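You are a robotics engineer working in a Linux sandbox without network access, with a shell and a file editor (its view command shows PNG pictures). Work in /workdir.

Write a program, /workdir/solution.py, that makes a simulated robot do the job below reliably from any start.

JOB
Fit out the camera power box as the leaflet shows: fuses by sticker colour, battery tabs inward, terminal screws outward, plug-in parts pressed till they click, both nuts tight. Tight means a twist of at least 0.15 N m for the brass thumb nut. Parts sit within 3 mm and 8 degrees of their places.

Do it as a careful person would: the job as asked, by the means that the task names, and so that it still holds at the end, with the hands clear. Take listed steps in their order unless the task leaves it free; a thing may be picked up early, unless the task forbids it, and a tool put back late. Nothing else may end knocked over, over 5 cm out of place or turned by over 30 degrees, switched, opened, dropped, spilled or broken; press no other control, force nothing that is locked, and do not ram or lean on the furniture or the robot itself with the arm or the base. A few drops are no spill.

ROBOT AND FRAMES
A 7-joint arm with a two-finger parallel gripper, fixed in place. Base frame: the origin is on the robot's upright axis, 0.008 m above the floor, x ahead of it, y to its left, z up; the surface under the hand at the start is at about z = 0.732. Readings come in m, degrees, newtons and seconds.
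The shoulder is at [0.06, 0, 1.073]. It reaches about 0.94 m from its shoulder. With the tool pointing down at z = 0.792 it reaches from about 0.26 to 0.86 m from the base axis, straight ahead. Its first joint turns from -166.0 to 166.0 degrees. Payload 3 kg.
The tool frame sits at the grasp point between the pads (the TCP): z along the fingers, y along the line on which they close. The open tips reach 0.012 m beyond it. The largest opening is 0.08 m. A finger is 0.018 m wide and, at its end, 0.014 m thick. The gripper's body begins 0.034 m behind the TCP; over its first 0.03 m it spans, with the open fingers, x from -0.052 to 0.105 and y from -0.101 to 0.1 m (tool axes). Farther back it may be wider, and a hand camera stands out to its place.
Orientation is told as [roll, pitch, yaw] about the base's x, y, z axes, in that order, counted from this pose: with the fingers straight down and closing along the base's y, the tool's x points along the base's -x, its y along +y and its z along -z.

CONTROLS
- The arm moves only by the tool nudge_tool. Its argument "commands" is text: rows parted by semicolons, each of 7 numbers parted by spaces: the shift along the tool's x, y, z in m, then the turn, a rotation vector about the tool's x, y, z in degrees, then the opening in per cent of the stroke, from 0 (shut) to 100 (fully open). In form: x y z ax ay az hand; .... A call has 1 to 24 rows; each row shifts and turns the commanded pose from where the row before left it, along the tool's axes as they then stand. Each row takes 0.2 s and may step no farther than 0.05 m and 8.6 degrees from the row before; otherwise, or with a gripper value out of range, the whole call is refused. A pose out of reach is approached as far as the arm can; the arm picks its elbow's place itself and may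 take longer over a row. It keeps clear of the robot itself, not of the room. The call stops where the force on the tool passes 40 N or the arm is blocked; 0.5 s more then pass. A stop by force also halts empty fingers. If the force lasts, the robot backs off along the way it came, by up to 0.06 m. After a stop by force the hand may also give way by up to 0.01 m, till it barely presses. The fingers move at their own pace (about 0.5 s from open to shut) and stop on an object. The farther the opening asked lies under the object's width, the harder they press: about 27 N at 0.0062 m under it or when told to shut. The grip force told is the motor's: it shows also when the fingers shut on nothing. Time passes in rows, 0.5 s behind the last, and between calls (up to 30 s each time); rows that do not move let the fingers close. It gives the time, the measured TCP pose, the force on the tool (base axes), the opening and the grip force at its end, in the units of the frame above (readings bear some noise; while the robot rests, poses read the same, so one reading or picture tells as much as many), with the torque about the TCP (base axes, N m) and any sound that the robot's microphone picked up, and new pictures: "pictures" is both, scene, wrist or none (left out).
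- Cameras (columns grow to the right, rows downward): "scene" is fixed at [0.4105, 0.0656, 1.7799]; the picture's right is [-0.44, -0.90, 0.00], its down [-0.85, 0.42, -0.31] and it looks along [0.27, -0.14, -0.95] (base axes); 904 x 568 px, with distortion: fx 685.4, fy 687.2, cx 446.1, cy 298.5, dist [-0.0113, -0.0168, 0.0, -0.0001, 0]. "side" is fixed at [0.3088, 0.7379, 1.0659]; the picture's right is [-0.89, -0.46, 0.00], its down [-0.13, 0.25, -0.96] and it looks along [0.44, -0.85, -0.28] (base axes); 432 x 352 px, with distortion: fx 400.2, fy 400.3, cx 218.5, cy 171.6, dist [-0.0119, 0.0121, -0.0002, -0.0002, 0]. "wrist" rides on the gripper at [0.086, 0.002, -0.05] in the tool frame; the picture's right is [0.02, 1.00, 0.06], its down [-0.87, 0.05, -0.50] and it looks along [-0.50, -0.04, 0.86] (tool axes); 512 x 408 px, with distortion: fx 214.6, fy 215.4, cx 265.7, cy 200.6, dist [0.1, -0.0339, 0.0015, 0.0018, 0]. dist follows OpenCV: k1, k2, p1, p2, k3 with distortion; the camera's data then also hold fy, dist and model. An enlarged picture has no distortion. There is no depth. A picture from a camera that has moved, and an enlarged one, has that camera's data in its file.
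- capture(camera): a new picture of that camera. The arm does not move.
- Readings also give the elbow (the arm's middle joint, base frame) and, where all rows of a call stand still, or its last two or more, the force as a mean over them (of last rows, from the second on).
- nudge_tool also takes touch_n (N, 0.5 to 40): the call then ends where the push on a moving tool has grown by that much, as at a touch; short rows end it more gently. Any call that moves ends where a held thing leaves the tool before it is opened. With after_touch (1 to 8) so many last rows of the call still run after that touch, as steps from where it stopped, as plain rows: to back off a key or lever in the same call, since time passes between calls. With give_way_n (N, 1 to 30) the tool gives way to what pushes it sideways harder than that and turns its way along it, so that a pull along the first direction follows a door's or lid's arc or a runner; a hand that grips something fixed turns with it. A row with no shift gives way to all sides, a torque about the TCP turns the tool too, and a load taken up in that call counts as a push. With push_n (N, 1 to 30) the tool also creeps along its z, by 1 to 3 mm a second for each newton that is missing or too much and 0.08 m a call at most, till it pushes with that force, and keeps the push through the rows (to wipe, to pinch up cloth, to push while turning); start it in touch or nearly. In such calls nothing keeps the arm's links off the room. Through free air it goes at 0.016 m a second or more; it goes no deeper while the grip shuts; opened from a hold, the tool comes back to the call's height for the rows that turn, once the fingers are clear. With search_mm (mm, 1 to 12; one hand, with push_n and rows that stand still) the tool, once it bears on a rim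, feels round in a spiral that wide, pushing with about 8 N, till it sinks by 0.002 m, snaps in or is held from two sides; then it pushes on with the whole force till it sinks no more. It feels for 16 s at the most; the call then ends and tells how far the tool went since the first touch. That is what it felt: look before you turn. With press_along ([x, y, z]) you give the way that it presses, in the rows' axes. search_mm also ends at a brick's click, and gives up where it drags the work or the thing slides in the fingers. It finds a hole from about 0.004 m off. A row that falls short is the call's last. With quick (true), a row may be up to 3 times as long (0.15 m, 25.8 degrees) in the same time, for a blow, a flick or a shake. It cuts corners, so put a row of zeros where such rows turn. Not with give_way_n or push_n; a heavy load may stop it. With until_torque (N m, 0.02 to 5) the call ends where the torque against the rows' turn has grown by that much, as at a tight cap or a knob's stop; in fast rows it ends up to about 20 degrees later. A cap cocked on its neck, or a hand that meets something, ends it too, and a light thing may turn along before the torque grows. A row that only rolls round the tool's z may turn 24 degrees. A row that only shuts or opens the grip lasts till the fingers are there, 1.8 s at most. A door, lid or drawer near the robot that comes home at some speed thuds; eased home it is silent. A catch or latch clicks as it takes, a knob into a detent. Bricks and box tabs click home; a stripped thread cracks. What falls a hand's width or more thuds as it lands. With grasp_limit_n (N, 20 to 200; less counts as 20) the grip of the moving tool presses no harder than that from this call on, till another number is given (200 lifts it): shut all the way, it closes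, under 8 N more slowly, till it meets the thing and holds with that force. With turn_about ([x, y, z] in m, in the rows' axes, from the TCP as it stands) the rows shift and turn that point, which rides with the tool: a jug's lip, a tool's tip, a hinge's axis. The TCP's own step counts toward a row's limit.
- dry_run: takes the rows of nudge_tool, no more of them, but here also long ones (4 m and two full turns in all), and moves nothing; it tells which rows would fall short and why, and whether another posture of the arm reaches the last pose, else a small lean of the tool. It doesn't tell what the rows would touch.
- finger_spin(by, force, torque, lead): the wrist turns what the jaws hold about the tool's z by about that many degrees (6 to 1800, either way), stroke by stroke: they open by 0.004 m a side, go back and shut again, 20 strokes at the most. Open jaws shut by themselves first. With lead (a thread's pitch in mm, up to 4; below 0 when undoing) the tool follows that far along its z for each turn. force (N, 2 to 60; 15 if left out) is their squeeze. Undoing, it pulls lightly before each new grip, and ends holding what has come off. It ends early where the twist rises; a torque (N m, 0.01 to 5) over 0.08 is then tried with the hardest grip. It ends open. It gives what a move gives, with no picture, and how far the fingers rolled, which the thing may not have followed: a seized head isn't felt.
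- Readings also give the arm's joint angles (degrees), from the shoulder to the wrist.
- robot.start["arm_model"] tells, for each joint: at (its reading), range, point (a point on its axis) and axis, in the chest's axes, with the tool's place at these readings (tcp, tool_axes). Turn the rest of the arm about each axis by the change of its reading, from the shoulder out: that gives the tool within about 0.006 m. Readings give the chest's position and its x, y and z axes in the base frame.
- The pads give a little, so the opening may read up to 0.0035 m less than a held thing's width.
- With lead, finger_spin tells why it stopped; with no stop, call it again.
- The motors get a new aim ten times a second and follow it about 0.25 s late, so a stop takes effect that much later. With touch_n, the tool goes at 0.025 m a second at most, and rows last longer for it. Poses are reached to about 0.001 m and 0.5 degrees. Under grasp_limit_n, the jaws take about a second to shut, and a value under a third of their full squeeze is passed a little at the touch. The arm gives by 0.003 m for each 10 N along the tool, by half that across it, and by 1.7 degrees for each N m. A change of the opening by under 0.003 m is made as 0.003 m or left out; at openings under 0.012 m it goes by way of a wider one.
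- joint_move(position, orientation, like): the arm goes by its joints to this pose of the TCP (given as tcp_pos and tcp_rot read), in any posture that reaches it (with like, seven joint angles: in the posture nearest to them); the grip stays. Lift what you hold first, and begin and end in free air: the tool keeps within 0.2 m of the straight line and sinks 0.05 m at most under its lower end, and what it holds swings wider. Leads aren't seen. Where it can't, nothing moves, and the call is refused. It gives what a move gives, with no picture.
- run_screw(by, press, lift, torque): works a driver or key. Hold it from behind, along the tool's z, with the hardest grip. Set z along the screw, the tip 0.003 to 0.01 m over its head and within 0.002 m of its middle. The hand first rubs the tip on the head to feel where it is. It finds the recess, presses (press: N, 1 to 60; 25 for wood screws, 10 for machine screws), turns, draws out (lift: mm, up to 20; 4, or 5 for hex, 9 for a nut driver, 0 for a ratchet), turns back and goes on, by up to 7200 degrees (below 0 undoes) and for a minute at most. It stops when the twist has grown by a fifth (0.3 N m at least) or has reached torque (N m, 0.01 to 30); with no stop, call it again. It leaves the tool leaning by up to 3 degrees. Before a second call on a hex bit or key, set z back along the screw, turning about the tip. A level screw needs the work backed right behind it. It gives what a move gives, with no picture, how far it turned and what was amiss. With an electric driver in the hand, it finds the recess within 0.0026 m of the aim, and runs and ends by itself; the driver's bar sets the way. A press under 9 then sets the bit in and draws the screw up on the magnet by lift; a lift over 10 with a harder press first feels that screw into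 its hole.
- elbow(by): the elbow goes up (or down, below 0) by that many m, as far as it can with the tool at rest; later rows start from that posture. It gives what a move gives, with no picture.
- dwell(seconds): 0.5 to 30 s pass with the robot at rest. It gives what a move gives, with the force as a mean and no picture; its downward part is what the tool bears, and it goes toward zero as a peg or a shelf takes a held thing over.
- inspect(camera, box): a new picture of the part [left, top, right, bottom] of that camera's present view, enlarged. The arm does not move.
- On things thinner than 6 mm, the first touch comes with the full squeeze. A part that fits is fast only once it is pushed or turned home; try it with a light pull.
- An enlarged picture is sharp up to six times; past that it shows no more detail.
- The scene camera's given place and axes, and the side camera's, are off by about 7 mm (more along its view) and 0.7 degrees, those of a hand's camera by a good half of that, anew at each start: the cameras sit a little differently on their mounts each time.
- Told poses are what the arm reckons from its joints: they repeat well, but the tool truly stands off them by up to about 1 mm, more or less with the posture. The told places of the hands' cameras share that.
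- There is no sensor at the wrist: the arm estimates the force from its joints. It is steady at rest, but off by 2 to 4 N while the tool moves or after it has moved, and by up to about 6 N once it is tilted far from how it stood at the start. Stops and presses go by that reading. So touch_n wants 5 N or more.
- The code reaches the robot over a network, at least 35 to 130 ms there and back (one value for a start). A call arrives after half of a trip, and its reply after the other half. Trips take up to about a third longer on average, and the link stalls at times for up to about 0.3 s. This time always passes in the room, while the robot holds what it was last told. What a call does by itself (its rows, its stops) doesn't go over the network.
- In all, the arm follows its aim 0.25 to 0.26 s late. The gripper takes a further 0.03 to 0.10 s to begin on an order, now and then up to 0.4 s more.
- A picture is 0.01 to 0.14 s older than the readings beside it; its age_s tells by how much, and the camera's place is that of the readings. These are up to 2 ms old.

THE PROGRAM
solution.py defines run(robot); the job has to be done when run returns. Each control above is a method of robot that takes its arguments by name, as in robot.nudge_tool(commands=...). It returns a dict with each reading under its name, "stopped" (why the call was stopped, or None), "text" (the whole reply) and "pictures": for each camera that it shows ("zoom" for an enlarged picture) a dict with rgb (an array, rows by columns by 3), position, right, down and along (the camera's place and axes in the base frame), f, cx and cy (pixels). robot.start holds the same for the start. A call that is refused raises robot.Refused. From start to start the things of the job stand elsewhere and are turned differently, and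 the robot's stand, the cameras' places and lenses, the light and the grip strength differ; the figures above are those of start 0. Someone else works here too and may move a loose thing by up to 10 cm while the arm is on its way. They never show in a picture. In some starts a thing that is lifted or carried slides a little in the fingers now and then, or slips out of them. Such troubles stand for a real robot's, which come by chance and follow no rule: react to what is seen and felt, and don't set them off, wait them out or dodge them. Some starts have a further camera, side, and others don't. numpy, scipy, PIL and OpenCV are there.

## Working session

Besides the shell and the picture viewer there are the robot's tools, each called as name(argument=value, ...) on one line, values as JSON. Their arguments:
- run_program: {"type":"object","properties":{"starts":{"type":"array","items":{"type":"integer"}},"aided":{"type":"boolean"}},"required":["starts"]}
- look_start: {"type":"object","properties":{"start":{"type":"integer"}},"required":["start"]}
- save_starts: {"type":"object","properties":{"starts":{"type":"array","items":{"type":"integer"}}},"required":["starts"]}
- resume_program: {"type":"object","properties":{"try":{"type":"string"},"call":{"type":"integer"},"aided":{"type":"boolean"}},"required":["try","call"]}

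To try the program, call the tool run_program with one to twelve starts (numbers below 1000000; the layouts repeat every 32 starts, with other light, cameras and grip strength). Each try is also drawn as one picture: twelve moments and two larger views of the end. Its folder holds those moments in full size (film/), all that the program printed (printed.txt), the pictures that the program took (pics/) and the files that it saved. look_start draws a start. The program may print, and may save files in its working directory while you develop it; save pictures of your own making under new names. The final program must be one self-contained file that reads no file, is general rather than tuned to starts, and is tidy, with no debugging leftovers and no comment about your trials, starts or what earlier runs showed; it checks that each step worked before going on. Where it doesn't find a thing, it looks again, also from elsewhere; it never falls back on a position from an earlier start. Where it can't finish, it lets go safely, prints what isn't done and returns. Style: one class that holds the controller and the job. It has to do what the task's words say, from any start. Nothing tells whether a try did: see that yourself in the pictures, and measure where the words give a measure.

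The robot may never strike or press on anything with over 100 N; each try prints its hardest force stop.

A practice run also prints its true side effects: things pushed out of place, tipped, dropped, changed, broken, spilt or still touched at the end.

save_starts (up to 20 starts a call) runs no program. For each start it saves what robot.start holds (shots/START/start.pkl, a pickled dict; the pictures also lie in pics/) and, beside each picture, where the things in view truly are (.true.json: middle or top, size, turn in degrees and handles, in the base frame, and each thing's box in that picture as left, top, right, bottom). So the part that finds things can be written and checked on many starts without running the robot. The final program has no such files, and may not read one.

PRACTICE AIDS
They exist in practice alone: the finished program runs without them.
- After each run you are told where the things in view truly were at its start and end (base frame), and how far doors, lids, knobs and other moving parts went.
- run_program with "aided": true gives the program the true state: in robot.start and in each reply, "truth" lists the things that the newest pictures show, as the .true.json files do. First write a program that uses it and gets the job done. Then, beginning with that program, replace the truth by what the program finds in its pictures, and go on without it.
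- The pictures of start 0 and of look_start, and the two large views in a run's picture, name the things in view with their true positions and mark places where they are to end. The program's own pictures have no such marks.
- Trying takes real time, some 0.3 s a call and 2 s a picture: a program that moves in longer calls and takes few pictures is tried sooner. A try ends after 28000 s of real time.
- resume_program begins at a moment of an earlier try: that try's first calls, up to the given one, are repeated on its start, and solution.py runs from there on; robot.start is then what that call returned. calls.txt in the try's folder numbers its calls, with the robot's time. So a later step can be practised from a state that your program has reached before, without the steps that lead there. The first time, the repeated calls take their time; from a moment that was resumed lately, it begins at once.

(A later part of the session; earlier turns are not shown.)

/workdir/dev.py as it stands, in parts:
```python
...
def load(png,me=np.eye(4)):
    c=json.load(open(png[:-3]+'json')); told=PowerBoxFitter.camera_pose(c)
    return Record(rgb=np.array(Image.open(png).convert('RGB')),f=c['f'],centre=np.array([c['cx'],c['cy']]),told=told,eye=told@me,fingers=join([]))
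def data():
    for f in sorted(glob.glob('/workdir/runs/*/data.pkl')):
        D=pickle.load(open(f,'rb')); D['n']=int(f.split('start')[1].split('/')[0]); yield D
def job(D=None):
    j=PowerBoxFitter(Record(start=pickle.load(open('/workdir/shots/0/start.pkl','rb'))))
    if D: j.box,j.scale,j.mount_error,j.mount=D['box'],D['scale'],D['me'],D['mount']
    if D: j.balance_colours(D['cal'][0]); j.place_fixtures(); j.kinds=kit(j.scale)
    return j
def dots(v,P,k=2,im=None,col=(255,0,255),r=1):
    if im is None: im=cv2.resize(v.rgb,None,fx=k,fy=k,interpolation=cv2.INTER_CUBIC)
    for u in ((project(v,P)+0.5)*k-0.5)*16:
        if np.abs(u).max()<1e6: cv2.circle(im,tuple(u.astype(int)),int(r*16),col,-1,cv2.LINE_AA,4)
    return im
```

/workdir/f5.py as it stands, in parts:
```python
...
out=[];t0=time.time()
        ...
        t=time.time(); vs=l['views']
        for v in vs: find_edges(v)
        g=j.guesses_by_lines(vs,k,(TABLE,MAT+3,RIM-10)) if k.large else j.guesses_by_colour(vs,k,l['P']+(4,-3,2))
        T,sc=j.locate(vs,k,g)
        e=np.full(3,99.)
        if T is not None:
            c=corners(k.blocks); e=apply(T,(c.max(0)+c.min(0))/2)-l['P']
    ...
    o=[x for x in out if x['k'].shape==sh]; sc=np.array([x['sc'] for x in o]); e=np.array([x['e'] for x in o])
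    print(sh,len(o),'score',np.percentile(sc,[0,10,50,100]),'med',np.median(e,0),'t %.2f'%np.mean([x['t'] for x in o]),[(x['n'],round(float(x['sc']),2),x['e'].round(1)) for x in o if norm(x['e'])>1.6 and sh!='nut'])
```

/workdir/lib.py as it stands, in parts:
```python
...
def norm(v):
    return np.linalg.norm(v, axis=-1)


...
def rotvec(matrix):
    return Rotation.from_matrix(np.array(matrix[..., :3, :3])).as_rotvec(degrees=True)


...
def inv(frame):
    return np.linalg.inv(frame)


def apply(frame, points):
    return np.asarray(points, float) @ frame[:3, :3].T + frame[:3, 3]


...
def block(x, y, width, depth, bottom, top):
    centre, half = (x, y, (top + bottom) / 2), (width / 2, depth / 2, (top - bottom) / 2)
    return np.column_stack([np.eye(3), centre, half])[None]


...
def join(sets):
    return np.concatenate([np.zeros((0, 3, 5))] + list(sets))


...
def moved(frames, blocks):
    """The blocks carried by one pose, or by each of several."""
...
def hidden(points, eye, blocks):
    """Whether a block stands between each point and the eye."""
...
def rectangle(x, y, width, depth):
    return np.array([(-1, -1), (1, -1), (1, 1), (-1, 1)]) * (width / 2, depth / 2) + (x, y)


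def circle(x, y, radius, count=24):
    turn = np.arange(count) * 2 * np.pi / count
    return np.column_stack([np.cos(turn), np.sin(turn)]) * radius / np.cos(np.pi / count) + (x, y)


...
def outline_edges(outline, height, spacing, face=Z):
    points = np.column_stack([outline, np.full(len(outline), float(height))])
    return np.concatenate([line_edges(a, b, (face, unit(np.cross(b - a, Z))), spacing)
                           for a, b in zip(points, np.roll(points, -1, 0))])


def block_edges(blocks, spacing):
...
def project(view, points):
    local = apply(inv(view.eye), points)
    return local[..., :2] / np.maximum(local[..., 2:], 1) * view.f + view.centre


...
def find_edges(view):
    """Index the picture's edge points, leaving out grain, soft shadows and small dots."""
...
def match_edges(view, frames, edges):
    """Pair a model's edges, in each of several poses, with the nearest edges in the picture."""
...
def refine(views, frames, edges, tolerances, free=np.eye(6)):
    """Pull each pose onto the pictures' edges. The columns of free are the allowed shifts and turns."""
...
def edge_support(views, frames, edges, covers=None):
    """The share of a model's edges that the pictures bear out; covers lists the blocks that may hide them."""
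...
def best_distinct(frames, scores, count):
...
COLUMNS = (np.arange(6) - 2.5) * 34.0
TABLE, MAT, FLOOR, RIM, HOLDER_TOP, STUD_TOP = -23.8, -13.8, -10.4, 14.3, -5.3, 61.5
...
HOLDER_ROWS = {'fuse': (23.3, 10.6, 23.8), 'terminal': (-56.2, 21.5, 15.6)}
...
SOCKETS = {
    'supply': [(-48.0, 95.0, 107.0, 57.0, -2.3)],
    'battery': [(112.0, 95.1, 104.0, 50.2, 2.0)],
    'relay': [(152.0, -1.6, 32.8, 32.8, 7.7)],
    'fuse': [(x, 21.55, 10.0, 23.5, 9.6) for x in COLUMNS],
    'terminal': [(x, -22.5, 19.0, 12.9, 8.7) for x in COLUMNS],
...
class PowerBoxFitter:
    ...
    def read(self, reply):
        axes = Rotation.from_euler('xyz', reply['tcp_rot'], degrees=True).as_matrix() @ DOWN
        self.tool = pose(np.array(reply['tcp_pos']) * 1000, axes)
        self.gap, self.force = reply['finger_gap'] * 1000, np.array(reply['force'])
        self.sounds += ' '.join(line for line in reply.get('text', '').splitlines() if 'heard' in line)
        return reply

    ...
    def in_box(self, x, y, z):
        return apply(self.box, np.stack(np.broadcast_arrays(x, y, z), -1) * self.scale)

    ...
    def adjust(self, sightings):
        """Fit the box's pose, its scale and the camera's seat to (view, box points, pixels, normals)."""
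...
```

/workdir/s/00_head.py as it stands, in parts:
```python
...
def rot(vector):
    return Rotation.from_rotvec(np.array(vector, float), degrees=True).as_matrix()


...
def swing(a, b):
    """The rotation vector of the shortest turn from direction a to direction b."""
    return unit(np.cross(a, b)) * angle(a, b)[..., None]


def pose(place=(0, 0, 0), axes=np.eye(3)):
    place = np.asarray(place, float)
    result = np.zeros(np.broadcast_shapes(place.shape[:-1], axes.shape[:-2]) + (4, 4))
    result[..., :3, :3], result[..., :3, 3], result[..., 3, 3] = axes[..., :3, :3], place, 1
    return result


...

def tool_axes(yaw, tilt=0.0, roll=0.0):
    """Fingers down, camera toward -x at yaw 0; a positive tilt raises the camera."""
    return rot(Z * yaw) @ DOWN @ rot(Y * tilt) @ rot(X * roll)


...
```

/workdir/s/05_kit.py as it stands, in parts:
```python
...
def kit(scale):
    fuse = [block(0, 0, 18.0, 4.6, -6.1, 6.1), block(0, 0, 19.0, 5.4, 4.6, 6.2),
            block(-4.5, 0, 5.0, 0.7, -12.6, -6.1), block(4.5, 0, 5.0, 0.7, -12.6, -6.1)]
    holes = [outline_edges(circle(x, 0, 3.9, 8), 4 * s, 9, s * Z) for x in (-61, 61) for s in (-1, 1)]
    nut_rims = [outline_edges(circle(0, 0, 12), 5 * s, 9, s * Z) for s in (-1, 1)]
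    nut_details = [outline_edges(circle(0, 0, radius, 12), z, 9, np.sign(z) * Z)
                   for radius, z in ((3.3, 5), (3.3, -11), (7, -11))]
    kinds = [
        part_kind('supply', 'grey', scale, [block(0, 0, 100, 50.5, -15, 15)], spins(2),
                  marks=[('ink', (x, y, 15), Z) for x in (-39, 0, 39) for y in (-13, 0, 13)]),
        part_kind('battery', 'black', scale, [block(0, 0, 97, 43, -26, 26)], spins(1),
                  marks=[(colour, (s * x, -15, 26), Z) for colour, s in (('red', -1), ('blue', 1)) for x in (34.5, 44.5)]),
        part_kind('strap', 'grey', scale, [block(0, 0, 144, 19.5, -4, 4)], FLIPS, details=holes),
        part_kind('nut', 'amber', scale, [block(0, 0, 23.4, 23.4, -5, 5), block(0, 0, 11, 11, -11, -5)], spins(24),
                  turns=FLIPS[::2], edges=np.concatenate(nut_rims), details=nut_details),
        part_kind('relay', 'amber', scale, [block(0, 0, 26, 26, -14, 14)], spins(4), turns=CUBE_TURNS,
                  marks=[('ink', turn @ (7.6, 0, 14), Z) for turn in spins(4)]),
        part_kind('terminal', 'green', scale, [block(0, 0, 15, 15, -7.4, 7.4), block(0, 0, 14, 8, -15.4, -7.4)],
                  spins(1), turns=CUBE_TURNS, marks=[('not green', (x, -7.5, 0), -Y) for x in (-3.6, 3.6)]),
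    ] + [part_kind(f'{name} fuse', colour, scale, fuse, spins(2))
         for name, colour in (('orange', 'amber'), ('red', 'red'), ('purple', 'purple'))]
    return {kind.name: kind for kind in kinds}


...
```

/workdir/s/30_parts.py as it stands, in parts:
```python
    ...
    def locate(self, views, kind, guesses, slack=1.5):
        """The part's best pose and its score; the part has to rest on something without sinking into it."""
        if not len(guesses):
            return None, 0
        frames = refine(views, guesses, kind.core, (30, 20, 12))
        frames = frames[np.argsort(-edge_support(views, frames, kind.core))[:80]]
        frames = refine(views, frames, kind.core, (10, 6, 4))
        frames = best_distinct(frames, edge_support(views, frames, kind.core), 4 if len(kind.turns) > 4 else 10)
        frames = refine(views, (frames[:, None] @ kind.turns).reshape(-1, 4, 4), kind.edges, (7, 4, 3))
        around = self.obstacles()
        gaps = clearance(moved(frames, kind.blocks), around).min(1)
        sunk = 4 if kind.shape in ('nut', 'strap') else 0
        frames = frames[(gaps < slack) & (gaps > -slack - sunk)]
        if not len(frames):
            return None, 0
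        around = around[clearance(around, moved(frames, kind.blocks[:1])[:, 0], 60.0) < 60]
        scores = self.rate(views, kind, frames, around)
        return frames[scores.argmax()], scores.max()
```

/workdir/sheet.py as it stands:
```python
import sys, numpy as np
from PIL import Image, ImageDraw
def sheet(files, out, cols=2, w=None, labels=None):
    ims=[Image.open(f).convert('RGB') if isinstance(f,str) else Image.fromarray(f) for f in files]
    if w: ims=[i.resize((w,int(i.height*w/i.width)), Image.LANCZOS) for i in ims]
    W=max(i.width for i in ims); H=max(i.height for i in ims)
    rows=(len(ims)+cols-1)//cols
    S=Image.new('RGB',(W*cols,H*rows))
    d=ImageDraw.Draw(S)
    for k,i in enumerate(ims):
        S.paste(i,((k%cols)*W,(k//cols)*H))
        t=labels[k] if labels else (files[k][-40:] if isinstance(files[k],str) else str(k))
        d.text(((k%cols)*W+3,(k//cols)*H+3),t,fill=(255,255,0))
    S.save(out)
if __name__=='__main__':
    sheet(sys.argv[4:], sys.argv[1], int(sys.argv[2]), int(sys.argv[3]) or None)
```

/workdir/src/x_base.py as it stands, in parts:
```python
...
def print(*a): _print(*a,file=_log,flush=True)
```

```bash
cd /workdir && cat > f9.py <<'EOF'
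from dev import *
E=np.concatenate([outline_edges(rectangle(x,0,24.26,14.21),0,4) for x in COLUMNS]+[outline_edges(rectangle(36.89,-2.55,289.56,91.93),-0.39,10)]+[outline_edges(rectangle(*s[:4]),s[4],5) for s in SOCKETS['terminal']]+[outline_edges(rectangle(112,95.5,104.37,50.49),1.62,8)])
for f in sorted(glob.glob('/workdir/runs/*/data.pkl')):
    D=pickle.load(open(f,'rb')); j=job(D); V=D['cal']+D['survey']
    for v in V: find_edges(v)
    for tol in (4,3,2.5,2.5):
        S=[]
        for v in V:
            m=match_edges(v,j.box[None],E*[[j.scale],[1],[1],[1]]); g=(m.weight[0]>0)&(m.distance[0]<tol)&~hidden(j.in_box(*(E[:,0]+(0,0,.6)).T),v.eye[:3,3],j.fixtures); S.append((v,E[g,0],m.target[0,g],m.normal[0,g]))
        e=j.adjust(S)
    print(f[18:25],'%.3f scale %.4f -> %.4f'%(e,D['scale'],j.scale),(inv(D['box'])@j.box)[:3,3],rotvec(inv(D['box'])@j.box)[2].round(2),(np.array(D['touch'])-12-j.box[2,3])/j.scale)
    D.update(box=j.box,scale=j.scale,me=j.mount_error)
    for v in V+[v for l in D['looks'] for v in l['views']]: v.eye=v.told@j.mount_error; v.__dict__.pop('tree',0)
    pickle.dump(D,open(f,'wb'))
EOF
python f9.py; python f8.py
```

```text
start0/ 0.188 scale 0.9638 -> 0.9667 [-0.06  0.07 -0.02] -0.12 [-13.69 -23.52]
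start1/ 0.175 scale 0.9479 -> 0.9407 [ 0.16 -0.01  0.07] 0.06 [-14.22 -24.11]
start11 0.253 scale 0.9849 -> 0.9913 [-0.14  0.16  0.06] -0.31 [-13.41 -23.5 ]
start12 0.227 scale 0.9949 -> 0.9992 [-0.1   0.07 -0.11] -0.14 [-13.7  -23.71]
start13 0.183 scale 0.9728 -> 0.9722 [-0.    0.01  0.06] 0.01 [-14.37 -24.24]
start3/ 0.183 scale 0.9540 -> 0.9509 [0.04 0.09 0.13] -0.28 [-14.12 -24.11]
start4/ 0.249 scale 0.9846 -> 0.9929 [-0.21  0.15  0.12] -0.39 [-13.72 -23.79]
start5/ 0.171 scale 0.9912 -> 0.9900 [-0.    0.03  0.03] -0.06 [-13.85 -23.65]
start6/ 0.205 scale 0.9755 -> 0.9765 [-0.02 -0.01 -0.1 ] 0.09 [-13.82 -23.75]
start7/ 0.187 scale 0.9920 -> 0.9889 [ 0.05  0.03 -0.08] -0.02 [-13.48 -23.39]
start8/ 0.257 scale 1.0059 -> 0.9993 [ 0.15  0.08 -0.12] -0.15 [-13.41 -23.62]
start9/ 0.204 scale 0.9575 -> 0.9556 [0.03 0.13 0.11] -0.32 [-14.18 -24.33]
0 cal std [0.09 0.13 0.04] | pair diff (rad,tan), abs err [ 0.15  0.35 -0.11 -0.17 -0.25] std [0.12 0.12]
1 cal std [0.08 0.14 0.03] | pair diff (rad,tan), abs err [-0.1   0.32 -0.19  0.1   0.55] std [0.21 0.08]
11 cal std [0.15 0.11 0.04] | pair diff (rad,tan), abs err [-0.06  0.27  0.69 -0.67  0.25] std [0.22 0.14]
12 cal std [0.14 0.15 0.03] | pair diff (rad,tan), abs err [ 0.05  0.16 -0.4   0.14  0.3 ] std [0.29 0.13]
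13 cal std [0.12 0.05 0.04] | pair diff (rad,tan), abs err [ 0.04  0.38 -0.61 -0.61  1.14] std [0.15 0.21]
3 cal std [0.12 0.13 0.04] | pair diff (rad,tan), abs err [0.08 0.52 0.16 0.27 0.43] std [0.19 0.26]
4 cal std [0.16 0.17 0.04] | pair diff (rad,tan), abs err [0.19 0.28 0.42 0.17 0.67] std [0.05 0.2 ]
5 cal std [0.05 0.09 0.04] | pair diff (rad,tan), abs err [-0.13  0.3  -0.32  0.34  0.97] std [0.18 0.16]
6 cal std [0.1  0.16 0.04] | pair diff (rad,tan), abs err [ 0.17  0.25 -0.2   0.12  0.56] std [0.61 0.97]
7 cal std [0.1  0.11 0.01] | pair diff (rad,tan), abs err [ 0.16  0.51 -0.15  0.4   0.4 ] std [0.37 0.15]
8 cal std [0.15 0.2  0.03] | pair diff (rad,tan), abs err [-0.13  0.36 -0.29  0.77 -0.19] std [0.61 1.09]
9 cal std [0.11 0.14 0.04] | pair diff (rad,tan), abs err [ 0.    0.35 -0.22  0.62  0.63] std [0.14 0.27]
```

```bash
cd /workdir && python - <<'EOF'
s=open('f5.py').read()
s=s.replace("        for v in vs: find_edges(v)\n","""        for v in vs:
            if not k.large:
                q=0.75 if k.shape!='relay' else 0.5; v.rgb=cv2.resize(v.rgb,None,fx=q,fy=q,interpolation=cv2.INTER_LINEAR); v.f*=q; v.centre=(v.centre+.5)*q-.5
            find_edges(v)
""").replace("norm(x['e'])>1.6 and sh!='nut']","norm(x['e'])>2 and sh!='nut'][:8]")
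open('f5.py','w').write(s)
EOF
python f5.py; cat > f10.py <<'EOF'
from dev import *
F=pickle.load(open('fits.pkl','rb'))
def be(B):
    U=block_edges(block(0,0,20,20,-10,10),4); out=[]
    for b in join(B):
        e=U.copy(); e[:,0]=e[:,0]/10*b[:,4]+b[:,3]; out.append(e)
    return np.concatenate(out)
def ci(x,r,z,n=24): return outline_edges(circle(x,0,r,n),z,99,np.sign(z)*Z)
M={'terminal':(lambda p:be([block(0,0,p[0],p[1],-p[2]/2,p[2]/2),block(0,p[6],p[3],p[4],-p[5],-p[2]/2)]),[15,15,14.8,14,8,15.4,0]),
'fuse':(lambda p:be([block(0,0,p[0],p[1],-p[2]/2,p[2]/2-p[5]),block(0,0,p[3],p[4],p[2]/2-p[5],p[2]/2),block(-p[6],0,p[7],.7,-p[8],-p[2]/2),block(p[6],0,p[7],.7,-p[8],-p[2]/2)]),[18,4.6,12.3,19,5.4,1.6,4.5,5,12.6]),
'relay':(lambda p:np.concatenate([be([block(0,0,p[0],p[0],-p[1]/2,p[1]/2)])]),[26,28]),
'supply':(lambda p:be([block(0,0,p[0],p[1],-p[2]/2,p[2]/2)]),[100,50.5,30]),'battery':(lambda p:be([block(0,0,p[0],p[1],-p[2]/2,p[2]/2)]),[97,43,52]),
'strap':(lambda p:np.concatenate([be([block(0,0,p[0],p[1],-p[2]/2,p[2]/2)])]+[ci(s*p[3],p[4],t*p[2]/2,8) for s in (-1,1) for t in (-1,1)]),[144,19.5,8,61,3.9]),
'nut':(lambda p:np.concatenate([ci(0,p[0],p[1]/2),ci(0,p[0],-p[1]/2),ci(0,p[2],p[1]/2)]),[12,10,3.3])}
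for sh,(f,p) in M.items():
    o=[x for x in F if x['k'].shape==sh and x['sc']>0.5 and (sh=='nut' or norm(x['e'])<2 and (sh!='fuse' or x['truth']['tilt']>80))]; p=np.array(p,float)
    if not o: continue
    for x in o:
        for v in x['views']: find_edges(v)
    for it in range(6):
        S=[]
        for x in o:
            sc=np.array([[x['scale']],[1],[1],[1]]); E=f(p)*sc; x['T']=refine(x['views'],x['T'][None],E,(3,))[0]
            for v in x['views']:
                m=match_edges(v,x['T'][None],E); g=(m.weight[0]>(0.41 if sh in('terminal','fuse','relay') else 0))&(m.distance[0]<4)&~hidden(apply(x['T'],E[:,0]),v.eye[:3,3],moved(x['T'],x['k'].blocks*(1,1,1,1,.85 if sh!='nut' else .5))); S.append((x,v,g,m.target[0,g],m.normal[0,g]))
        def err(p):
            e=f(p)[:,0]; return np.concatenate([np.sum((project(v,apply(x['T'],e[g]*x['scale']))-t)*n,-1) for x,v,g,t,n in S])
        p=least_squares(err,p,loss='soft_l1',f_scale=.5).x
    z=[apply(inv(x['box']),x['T'][:3,3])[2]/x['scale'] for x in o]
    print(sh,len(o),p,np.median(abs(err(p))).round(2),'z above mat',np.percentile(z,(40,60,80))-MAT)
EOF
python f10.py
```

```text
supply 12 score [0.   0.54 0.94 1.01] med [ 0.34  0.19 -0.25] t 0.33 [(7, 0.52, array([52.4, 63.9, 22.9])), (8, 0.0, array([99., 99., 99.]))]
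battery 12 score [0.   0.   0.   0.85] med [99. 99. 99.] t 0.32 [(12, 0.0, array([99., 99., 99.])), (13, 0.0, array([99., 99., 99.])), (3, 0.0, array([99., 99., 99.])), (5, 0.0, array([99., 99., 99.])), (6, 0.0, array([99., 99., 99.])), (7, 0.6, array([-0.2,  2.8,  0.1])), (8, 0.0, array([99., 99., 99.])), (9, 0.0, array([99., 99., 99.]))]
strap 12 score [0.7  0.73 0.81 0.85] med [-0.01  0.16 -0.29] t 0.26 [(4, 0.77, array([ 1.4,  0.7, -1.6]))]
nut 20 score [0.71 0.76 0.8  0.85] med [-1.31  0.69 -1.49] t 0.37 []
relay 12 score [0.86 0.88 0.95 1.04] med [ 0.38  0.2  -0.42] t 0.31 []
terminal 72 score [0.   0.53 0.7  0.78] med [-0.13  0.16 -0.02] t 0.48 [(0, 0.0, array([99., 99., 99.])), (0, 0.0, array([99., 99., 99.])), (3, 0.0, array([99., 99., 99.])), (4, 0.4, array([-3.2, -1.8,  4.9])), (6, 0.35, array([ 0.3, -4. ,  5. ]))]
fuse 72 score [0.   0.57 0.69 0.82] med [-0.17  0.24  0.35] t 0.34 [(0, 0.73, array([ -4.1, -34.8,   0. ])), (1, 0.0, array([ 23.9, -24.2,  -0.5])), (11, 0.0, array([99., 99., 99.])), (8, 0.6, array([28.4,  3.4, -9.2]))]
terminal 65 [15.22 14.61 14.66 13.67  7.44 15.27 -0.07] 0.4 z above mat [6.73 6.96 7.24]
fuse 51 [17.87  3.44 12.51 18.88  4.7   1.6   4.6   4.88 12.43] 0.37 z above mat [2.29 2.46 2.65]
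relay 12 [25.59 27.71] 0.16 z above mat [13.41 13.48 13.62]
supply 10 [99.57 50.43 30.02] 0.29 z above mat [14.14 14.27 14.36]
battery 4 [96.04 42.41 50.98] 0.32 z above mat [26.09 26.12 26.14]
strap 11 [143.7   19.57   7.52  61.19   3.91] 0.32 z above mat [11.34 11.56 11.7 ]
nut 20 [11.94 10.15  3.34] 0.45 z above mat [10.36 10.42 10.61]
```

```bash
cd /workdir && python - <<'EOF'
s=open('s/05_kit.py').read()
a=s.index("    fuse = [block"); b=s.index("    holes = ")
s=s[:a]+"""    fuse = [block(0, 0, 17.9, 3.8, -6.25, 6.25), block(0, 0, 18.9, 4.8, 4.65, 6.25),
            block(-4.6, 0, 4.9, 0.7, -12.45, -6.25), block(4.6, 0, 4.9, 0.7, -12.45, -6.25)]
"""+s[b:]
s=s.replace("[block(0, 0, 15, 15, -7.4, 7.4), block(0, 0, 14, 8, -15.4, -7.4)]","[block(0, 0, 15.2, 14.6, -7.35, 7.35), block(0, 0, 13.7, 7.5, -15.3, -7.35)]")
s=s.replace("block(0, 0, 26, 26, -14, 14)","block(0, 0, 25.6, 25.6, -13.8, 13.8)").replace("(7.6, 0, 14)","(7.6, 0, 13.8)")
s=s.replace("block(0, 0, 100, 50.5, -15, 15)","block(0, 0, 99.5, 50.4, -14.7, 14.7)").replace("(x, y, 15)","(x, y, 14.7)")
s=s.replace("block(0, 0, 97, 43, -26, 26)","block(0, 0, 96.4, 42.6, -25.8, 25.8)").replace("-15, 26)","-15, 25.8)")
s=s.replace("-11, -5)","-10.5, -5)").replace("(3.3, -11), (7, -11)","(3.3, -10.5), (7, -10.5)")
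open('s/05_kit.py','w').write(s)
EOF
python f5.py; cat > f11.py <<'EOF'
from dev import *
F=pickle.load(open('fits.pkl','rb'))
def over(v,k,T):
    find_edges(v); im=(255*(v.rgb/255)**.7).astype(np.uint8); im=cv2.resize(im,(512,408)); q=512/v.rgb.shape[1]
    p=np.rint((v.points[:-1]+.5)*q-.5).astype(int).clip(0,(511,407)); im[p[:,1],p[:,0]]=255
    if T is None: return im
    m=match_edges(v,T[None],k.edges); return dots(v,apply(T,k.edges[m.weight[0]>0,0]),q,im=im,r=1)
ims=[];L=[]
B=[x for x in F if x['sc']<float(sys.argv[1]) or (norm(x['e'])>3 and x['k'].shape!='nut')]
B=[x for x in B if x['k'].shape!='battery']+[x for x in B if x['k'].shape=='battery'][:3]
for x in B[:12]:
    for v in x['views']: ims.append(over(v,x['k'],x['T'])[54:354,106:406]); L.append('%d %s %.2f'%(x['n'],x['k'].name,x['sc']))
sheet(ims,'v/a.png',6,None,L)
EOF
python f11.py 0.5
```

```text
supply 12 score [0.81 0.82 0.93 1.04] med [-0.13 -0.03 -0.04] t 0.29 [(8, 0.91, array([-35.6,  83.5,  -0.8]))]
battery 12 score [0.67 0.7  0.78 0.91] med [0.3  0.41 0.02] t 0.30 []
strap 12 score [0.7  0.73 0.81 0.85] med [-0.01  0.16 -0.29] t 0.21 [(4, 0.77, array([ 1.4,  0.7, -1.6]))]
nut 20 score [0.69 0.72 0.78 0.84] med [-1.28  0.66 -1.23] t 0.28 []
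relay 12 score [0.92 0.93 1.03 1.12] med [ 0.28  0.18 -0.1 ] t 0.27 []
terminal 72 score [0.37 0.64 0.73 0.79] med [-0.17  0.11  0.07] t 0.43 [(0, 0.4, array([ 0.8, -1.5, -1.3])), (3, 0.41, array([ 5.1,  2. , -0. ])), (4, 0.45, array([-3.3, -1.7,  4.7])), (6, 0.37, array([-0.2, -3.1,  4.4]))]
fuse 72 score [0.   0.54 0.72 0.83] med [-0.16  0.27  0.51] t 0.30 [(0, 0.7, array([ -4. , -34.8,  -0.3])), (1, 0.0, array([99., 99., 99.])), (11, 0.27, array([ 0.1, -0.8,  3. ])), (12, 0.16, array([ 1.4,  3.3, -1.3])), (4, 0.17, array([4.9, 3.4, 8.6])), (8, 0.77, array([28.5,  3.4, -9.5]))]
```

View /workdir/v/a.png

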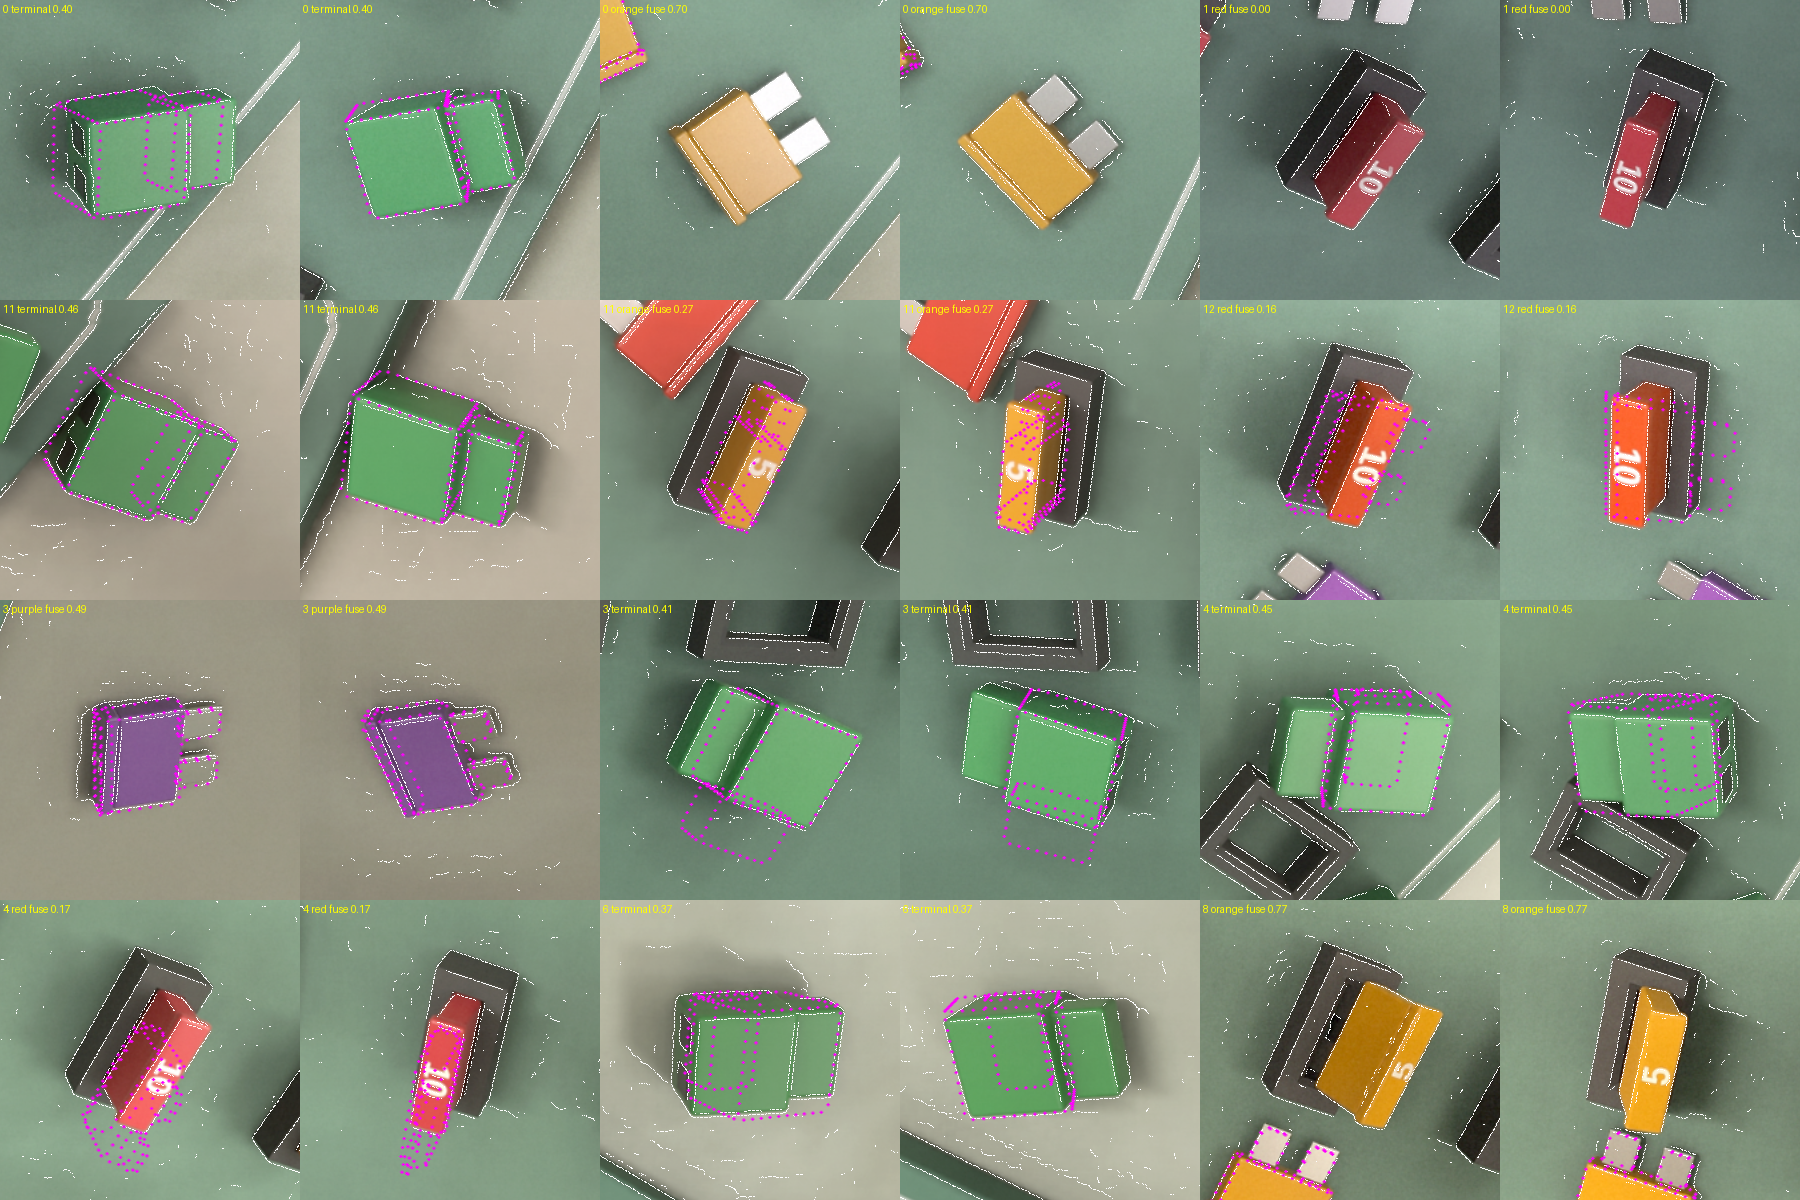

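```bash
cd /workdir && python - <<'EOF'
s=open('s/30_parts.py').read()
s=s.replace("""        frames = refine(views, frames, kind.core, (10, 6, 4))
""","""        frames = refine(views, frames, kind.core, (10, 6, 4))
        nudges = pose(np.vstack([np.zeros(3)] + [np.eye(3) * length for length in (-6, -3, -1.2, 1.2, 3, 6)]))
        for _ in range(2):
            frames = best_distinct(frames, edge_support(views, frames, kind.core), 4)
            frames = np.concatenate([frames, (levelled(frames)[:, None] @ nudges).reshape(-1, 4, 4), frames[0] @ nudges])
            frames = refine(views, frames, kind.core, (10, 6, 4, 3))
""")
open('s/30_parts.py','w').write(s)
s=open('s/00_head.py').read()
s=s.replace("def tool_axes(",'''def upmost(frames):
    """Of a pose's six axis directions, the one that points highest."""
    axes = frames[..., :3, :3].swapaxes(-1, -2)
    axis = np.take_along_axis(axes, np.abs(axes[..., 2]).argmax(-1)[..., None, None], -2)[..., 0, :]
    return axis * np.sign(axis[..., 2:])


def levelled(frames):
    return pose(frames[..., :3, 3], rot(swing(upmost(frames), Z)) @ frames[..., :3, :3])


def tool_axes(''')
open('s/00_head.py','w').write(s)
EOF
cat > f12.py <<'EOF'
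from dev import *
for D in sorted(data(),key=lambda D:D['scale']):
    j=job(D); V=[v for l in D['looks'] if l['name']=='holders' for v in l['views']]
    for v in V: find_edges(v)
    o=[]
    for sh,(y,w,d) in HOLDER_ROWS.items():
        E=np.concatenate([block_edges(block(0,0,w,d,MAT-HOLDER_TOP,0),2.5)])*[[j.scale],[1],[1],[1]]; r=[]
        for x,y in j.holders[sh]:
            T=refine(V,pose(j.in_box(x+np.arange(-4,5,2),y,HOLDER_TOP),j.box),E,(6,4,2,2),np.eye(6)[:,:3]); s=edge_support(V,T,E); r.append(np.r_[apply(inv(j.box),T[s.argmax(),:3,3])/j.scale,s.max()])
        r=np.array(r); p=np.polyfit(range(6),r[:,0],1); o.append(np.r_[p,p[0]*j.scale,np.median(r[:,1:],0)])
    print('%.3f'%j.scale,*o)
EOF
python f12.py; python f5.py
```

```text
0.941 [ -36.95 -159.86  -34.76   23.32   -5.9     0.76] [ -36.95 -159.84  -34.76  -56.69   -5.32    0.79]
0.951 [ -36.95 -159.86  -35.14   23.77   -6.3     0.78] [ -36.9  -159.96  -35.09  -56.32   -5.61    0.73]
0.956 [ -36.97 -160.07  -35.33   23.87   -6.04    0.7 ] [ -36.93 -160.14  -35.29  -56.14   -5.22    0.79]
0.967 [ -36.88 -159.66  -35.65   23.69   -5.59    0.77] [ -36.89 -159.58  -35.66  -56.21   -4.82    0.82]
0.972 [ -37.02 -159.82  -35.99   23.74   -6.11    0.73] [ -37.03 -159.83  -36.    -56.24   -5.67    0.81]
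0.977 [ -36.96 -159.99  -36.09   23.73   -6.03    0.76] [ -36.92 -159.96  -36.05  -56.29   -5.44    0.82]
0.989 [ -36.96 -159.87  -36.55   23.46   -5.66    0.75] [ -36.99 -159.89  -36.58  -56.42   -4.8     0.78]
0.990 [ -36.92 -159.73  -36.55   23.5    -5.91    0.74] [ -36.87 -159.79  -36.5   -56.42   -5.25    0.81]
0.991 [ -36.88 -159.89  -36.56   23.46   -6.02    0.66] [ -36.97 -159.82  -36.65  -56.5    -5.15    0.81]
0.993 [ -36.93 -159.83  -36.67   23.96   -6.08    0.66] [ -37.04 -159.67  -36.78  -55.98   -5.46    0.75]
0.999 [ -36.95 -159.67  -36.93   23.59   -5.91    0.62] [ -36.95 -159.64  -36.92  -56.38   -4.83    0.79]
0.999 [ -36.96 -159.8   -36.94   23.55   -5.64    0.69] [ -36.97 -159.86  -36.94  -56.38   -4.9     0.81]
supply 12 score [0.78 0.81 0.92 1.04] med [ 0.02 -0.06  0.04] t 0.39 [(8, 0.91, array([-35.6,  83.5,  -0.7]))]
battery 12 score [0.67 0.7  0.78 0.91] med [0.3  0.42 0.02] t 0.41 []
strap 12 score [0.7  0.71 0.81 0.85] med [ 0.07  0.16 -0.35] t 0.33 []
nut 20 score [0.69 0.72 0.78 0.85] med [-1.28  0.66 -1.25] t 0.50 []
relay 12 score [0.92 0.98 1.03 1.12] med [0.28 0.17 0.1 ] t 0.46 []
terminal 72 score [0.63 0.68 0.73 0.79] med [-0.14  0.13  0.05] t 0.66 []
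fuse 72 score [0.26 0.63 0.73 0.83] med [-0.15  0.21  0.42] t 0.47 [(0, 0.77, array([ -4.1, -35. ,   0.3])), (1, 0.26, array([ 20.6, -27. ,   1.6])), (8, 0.77, array([28.4,  3.4, -9.4]))]
```

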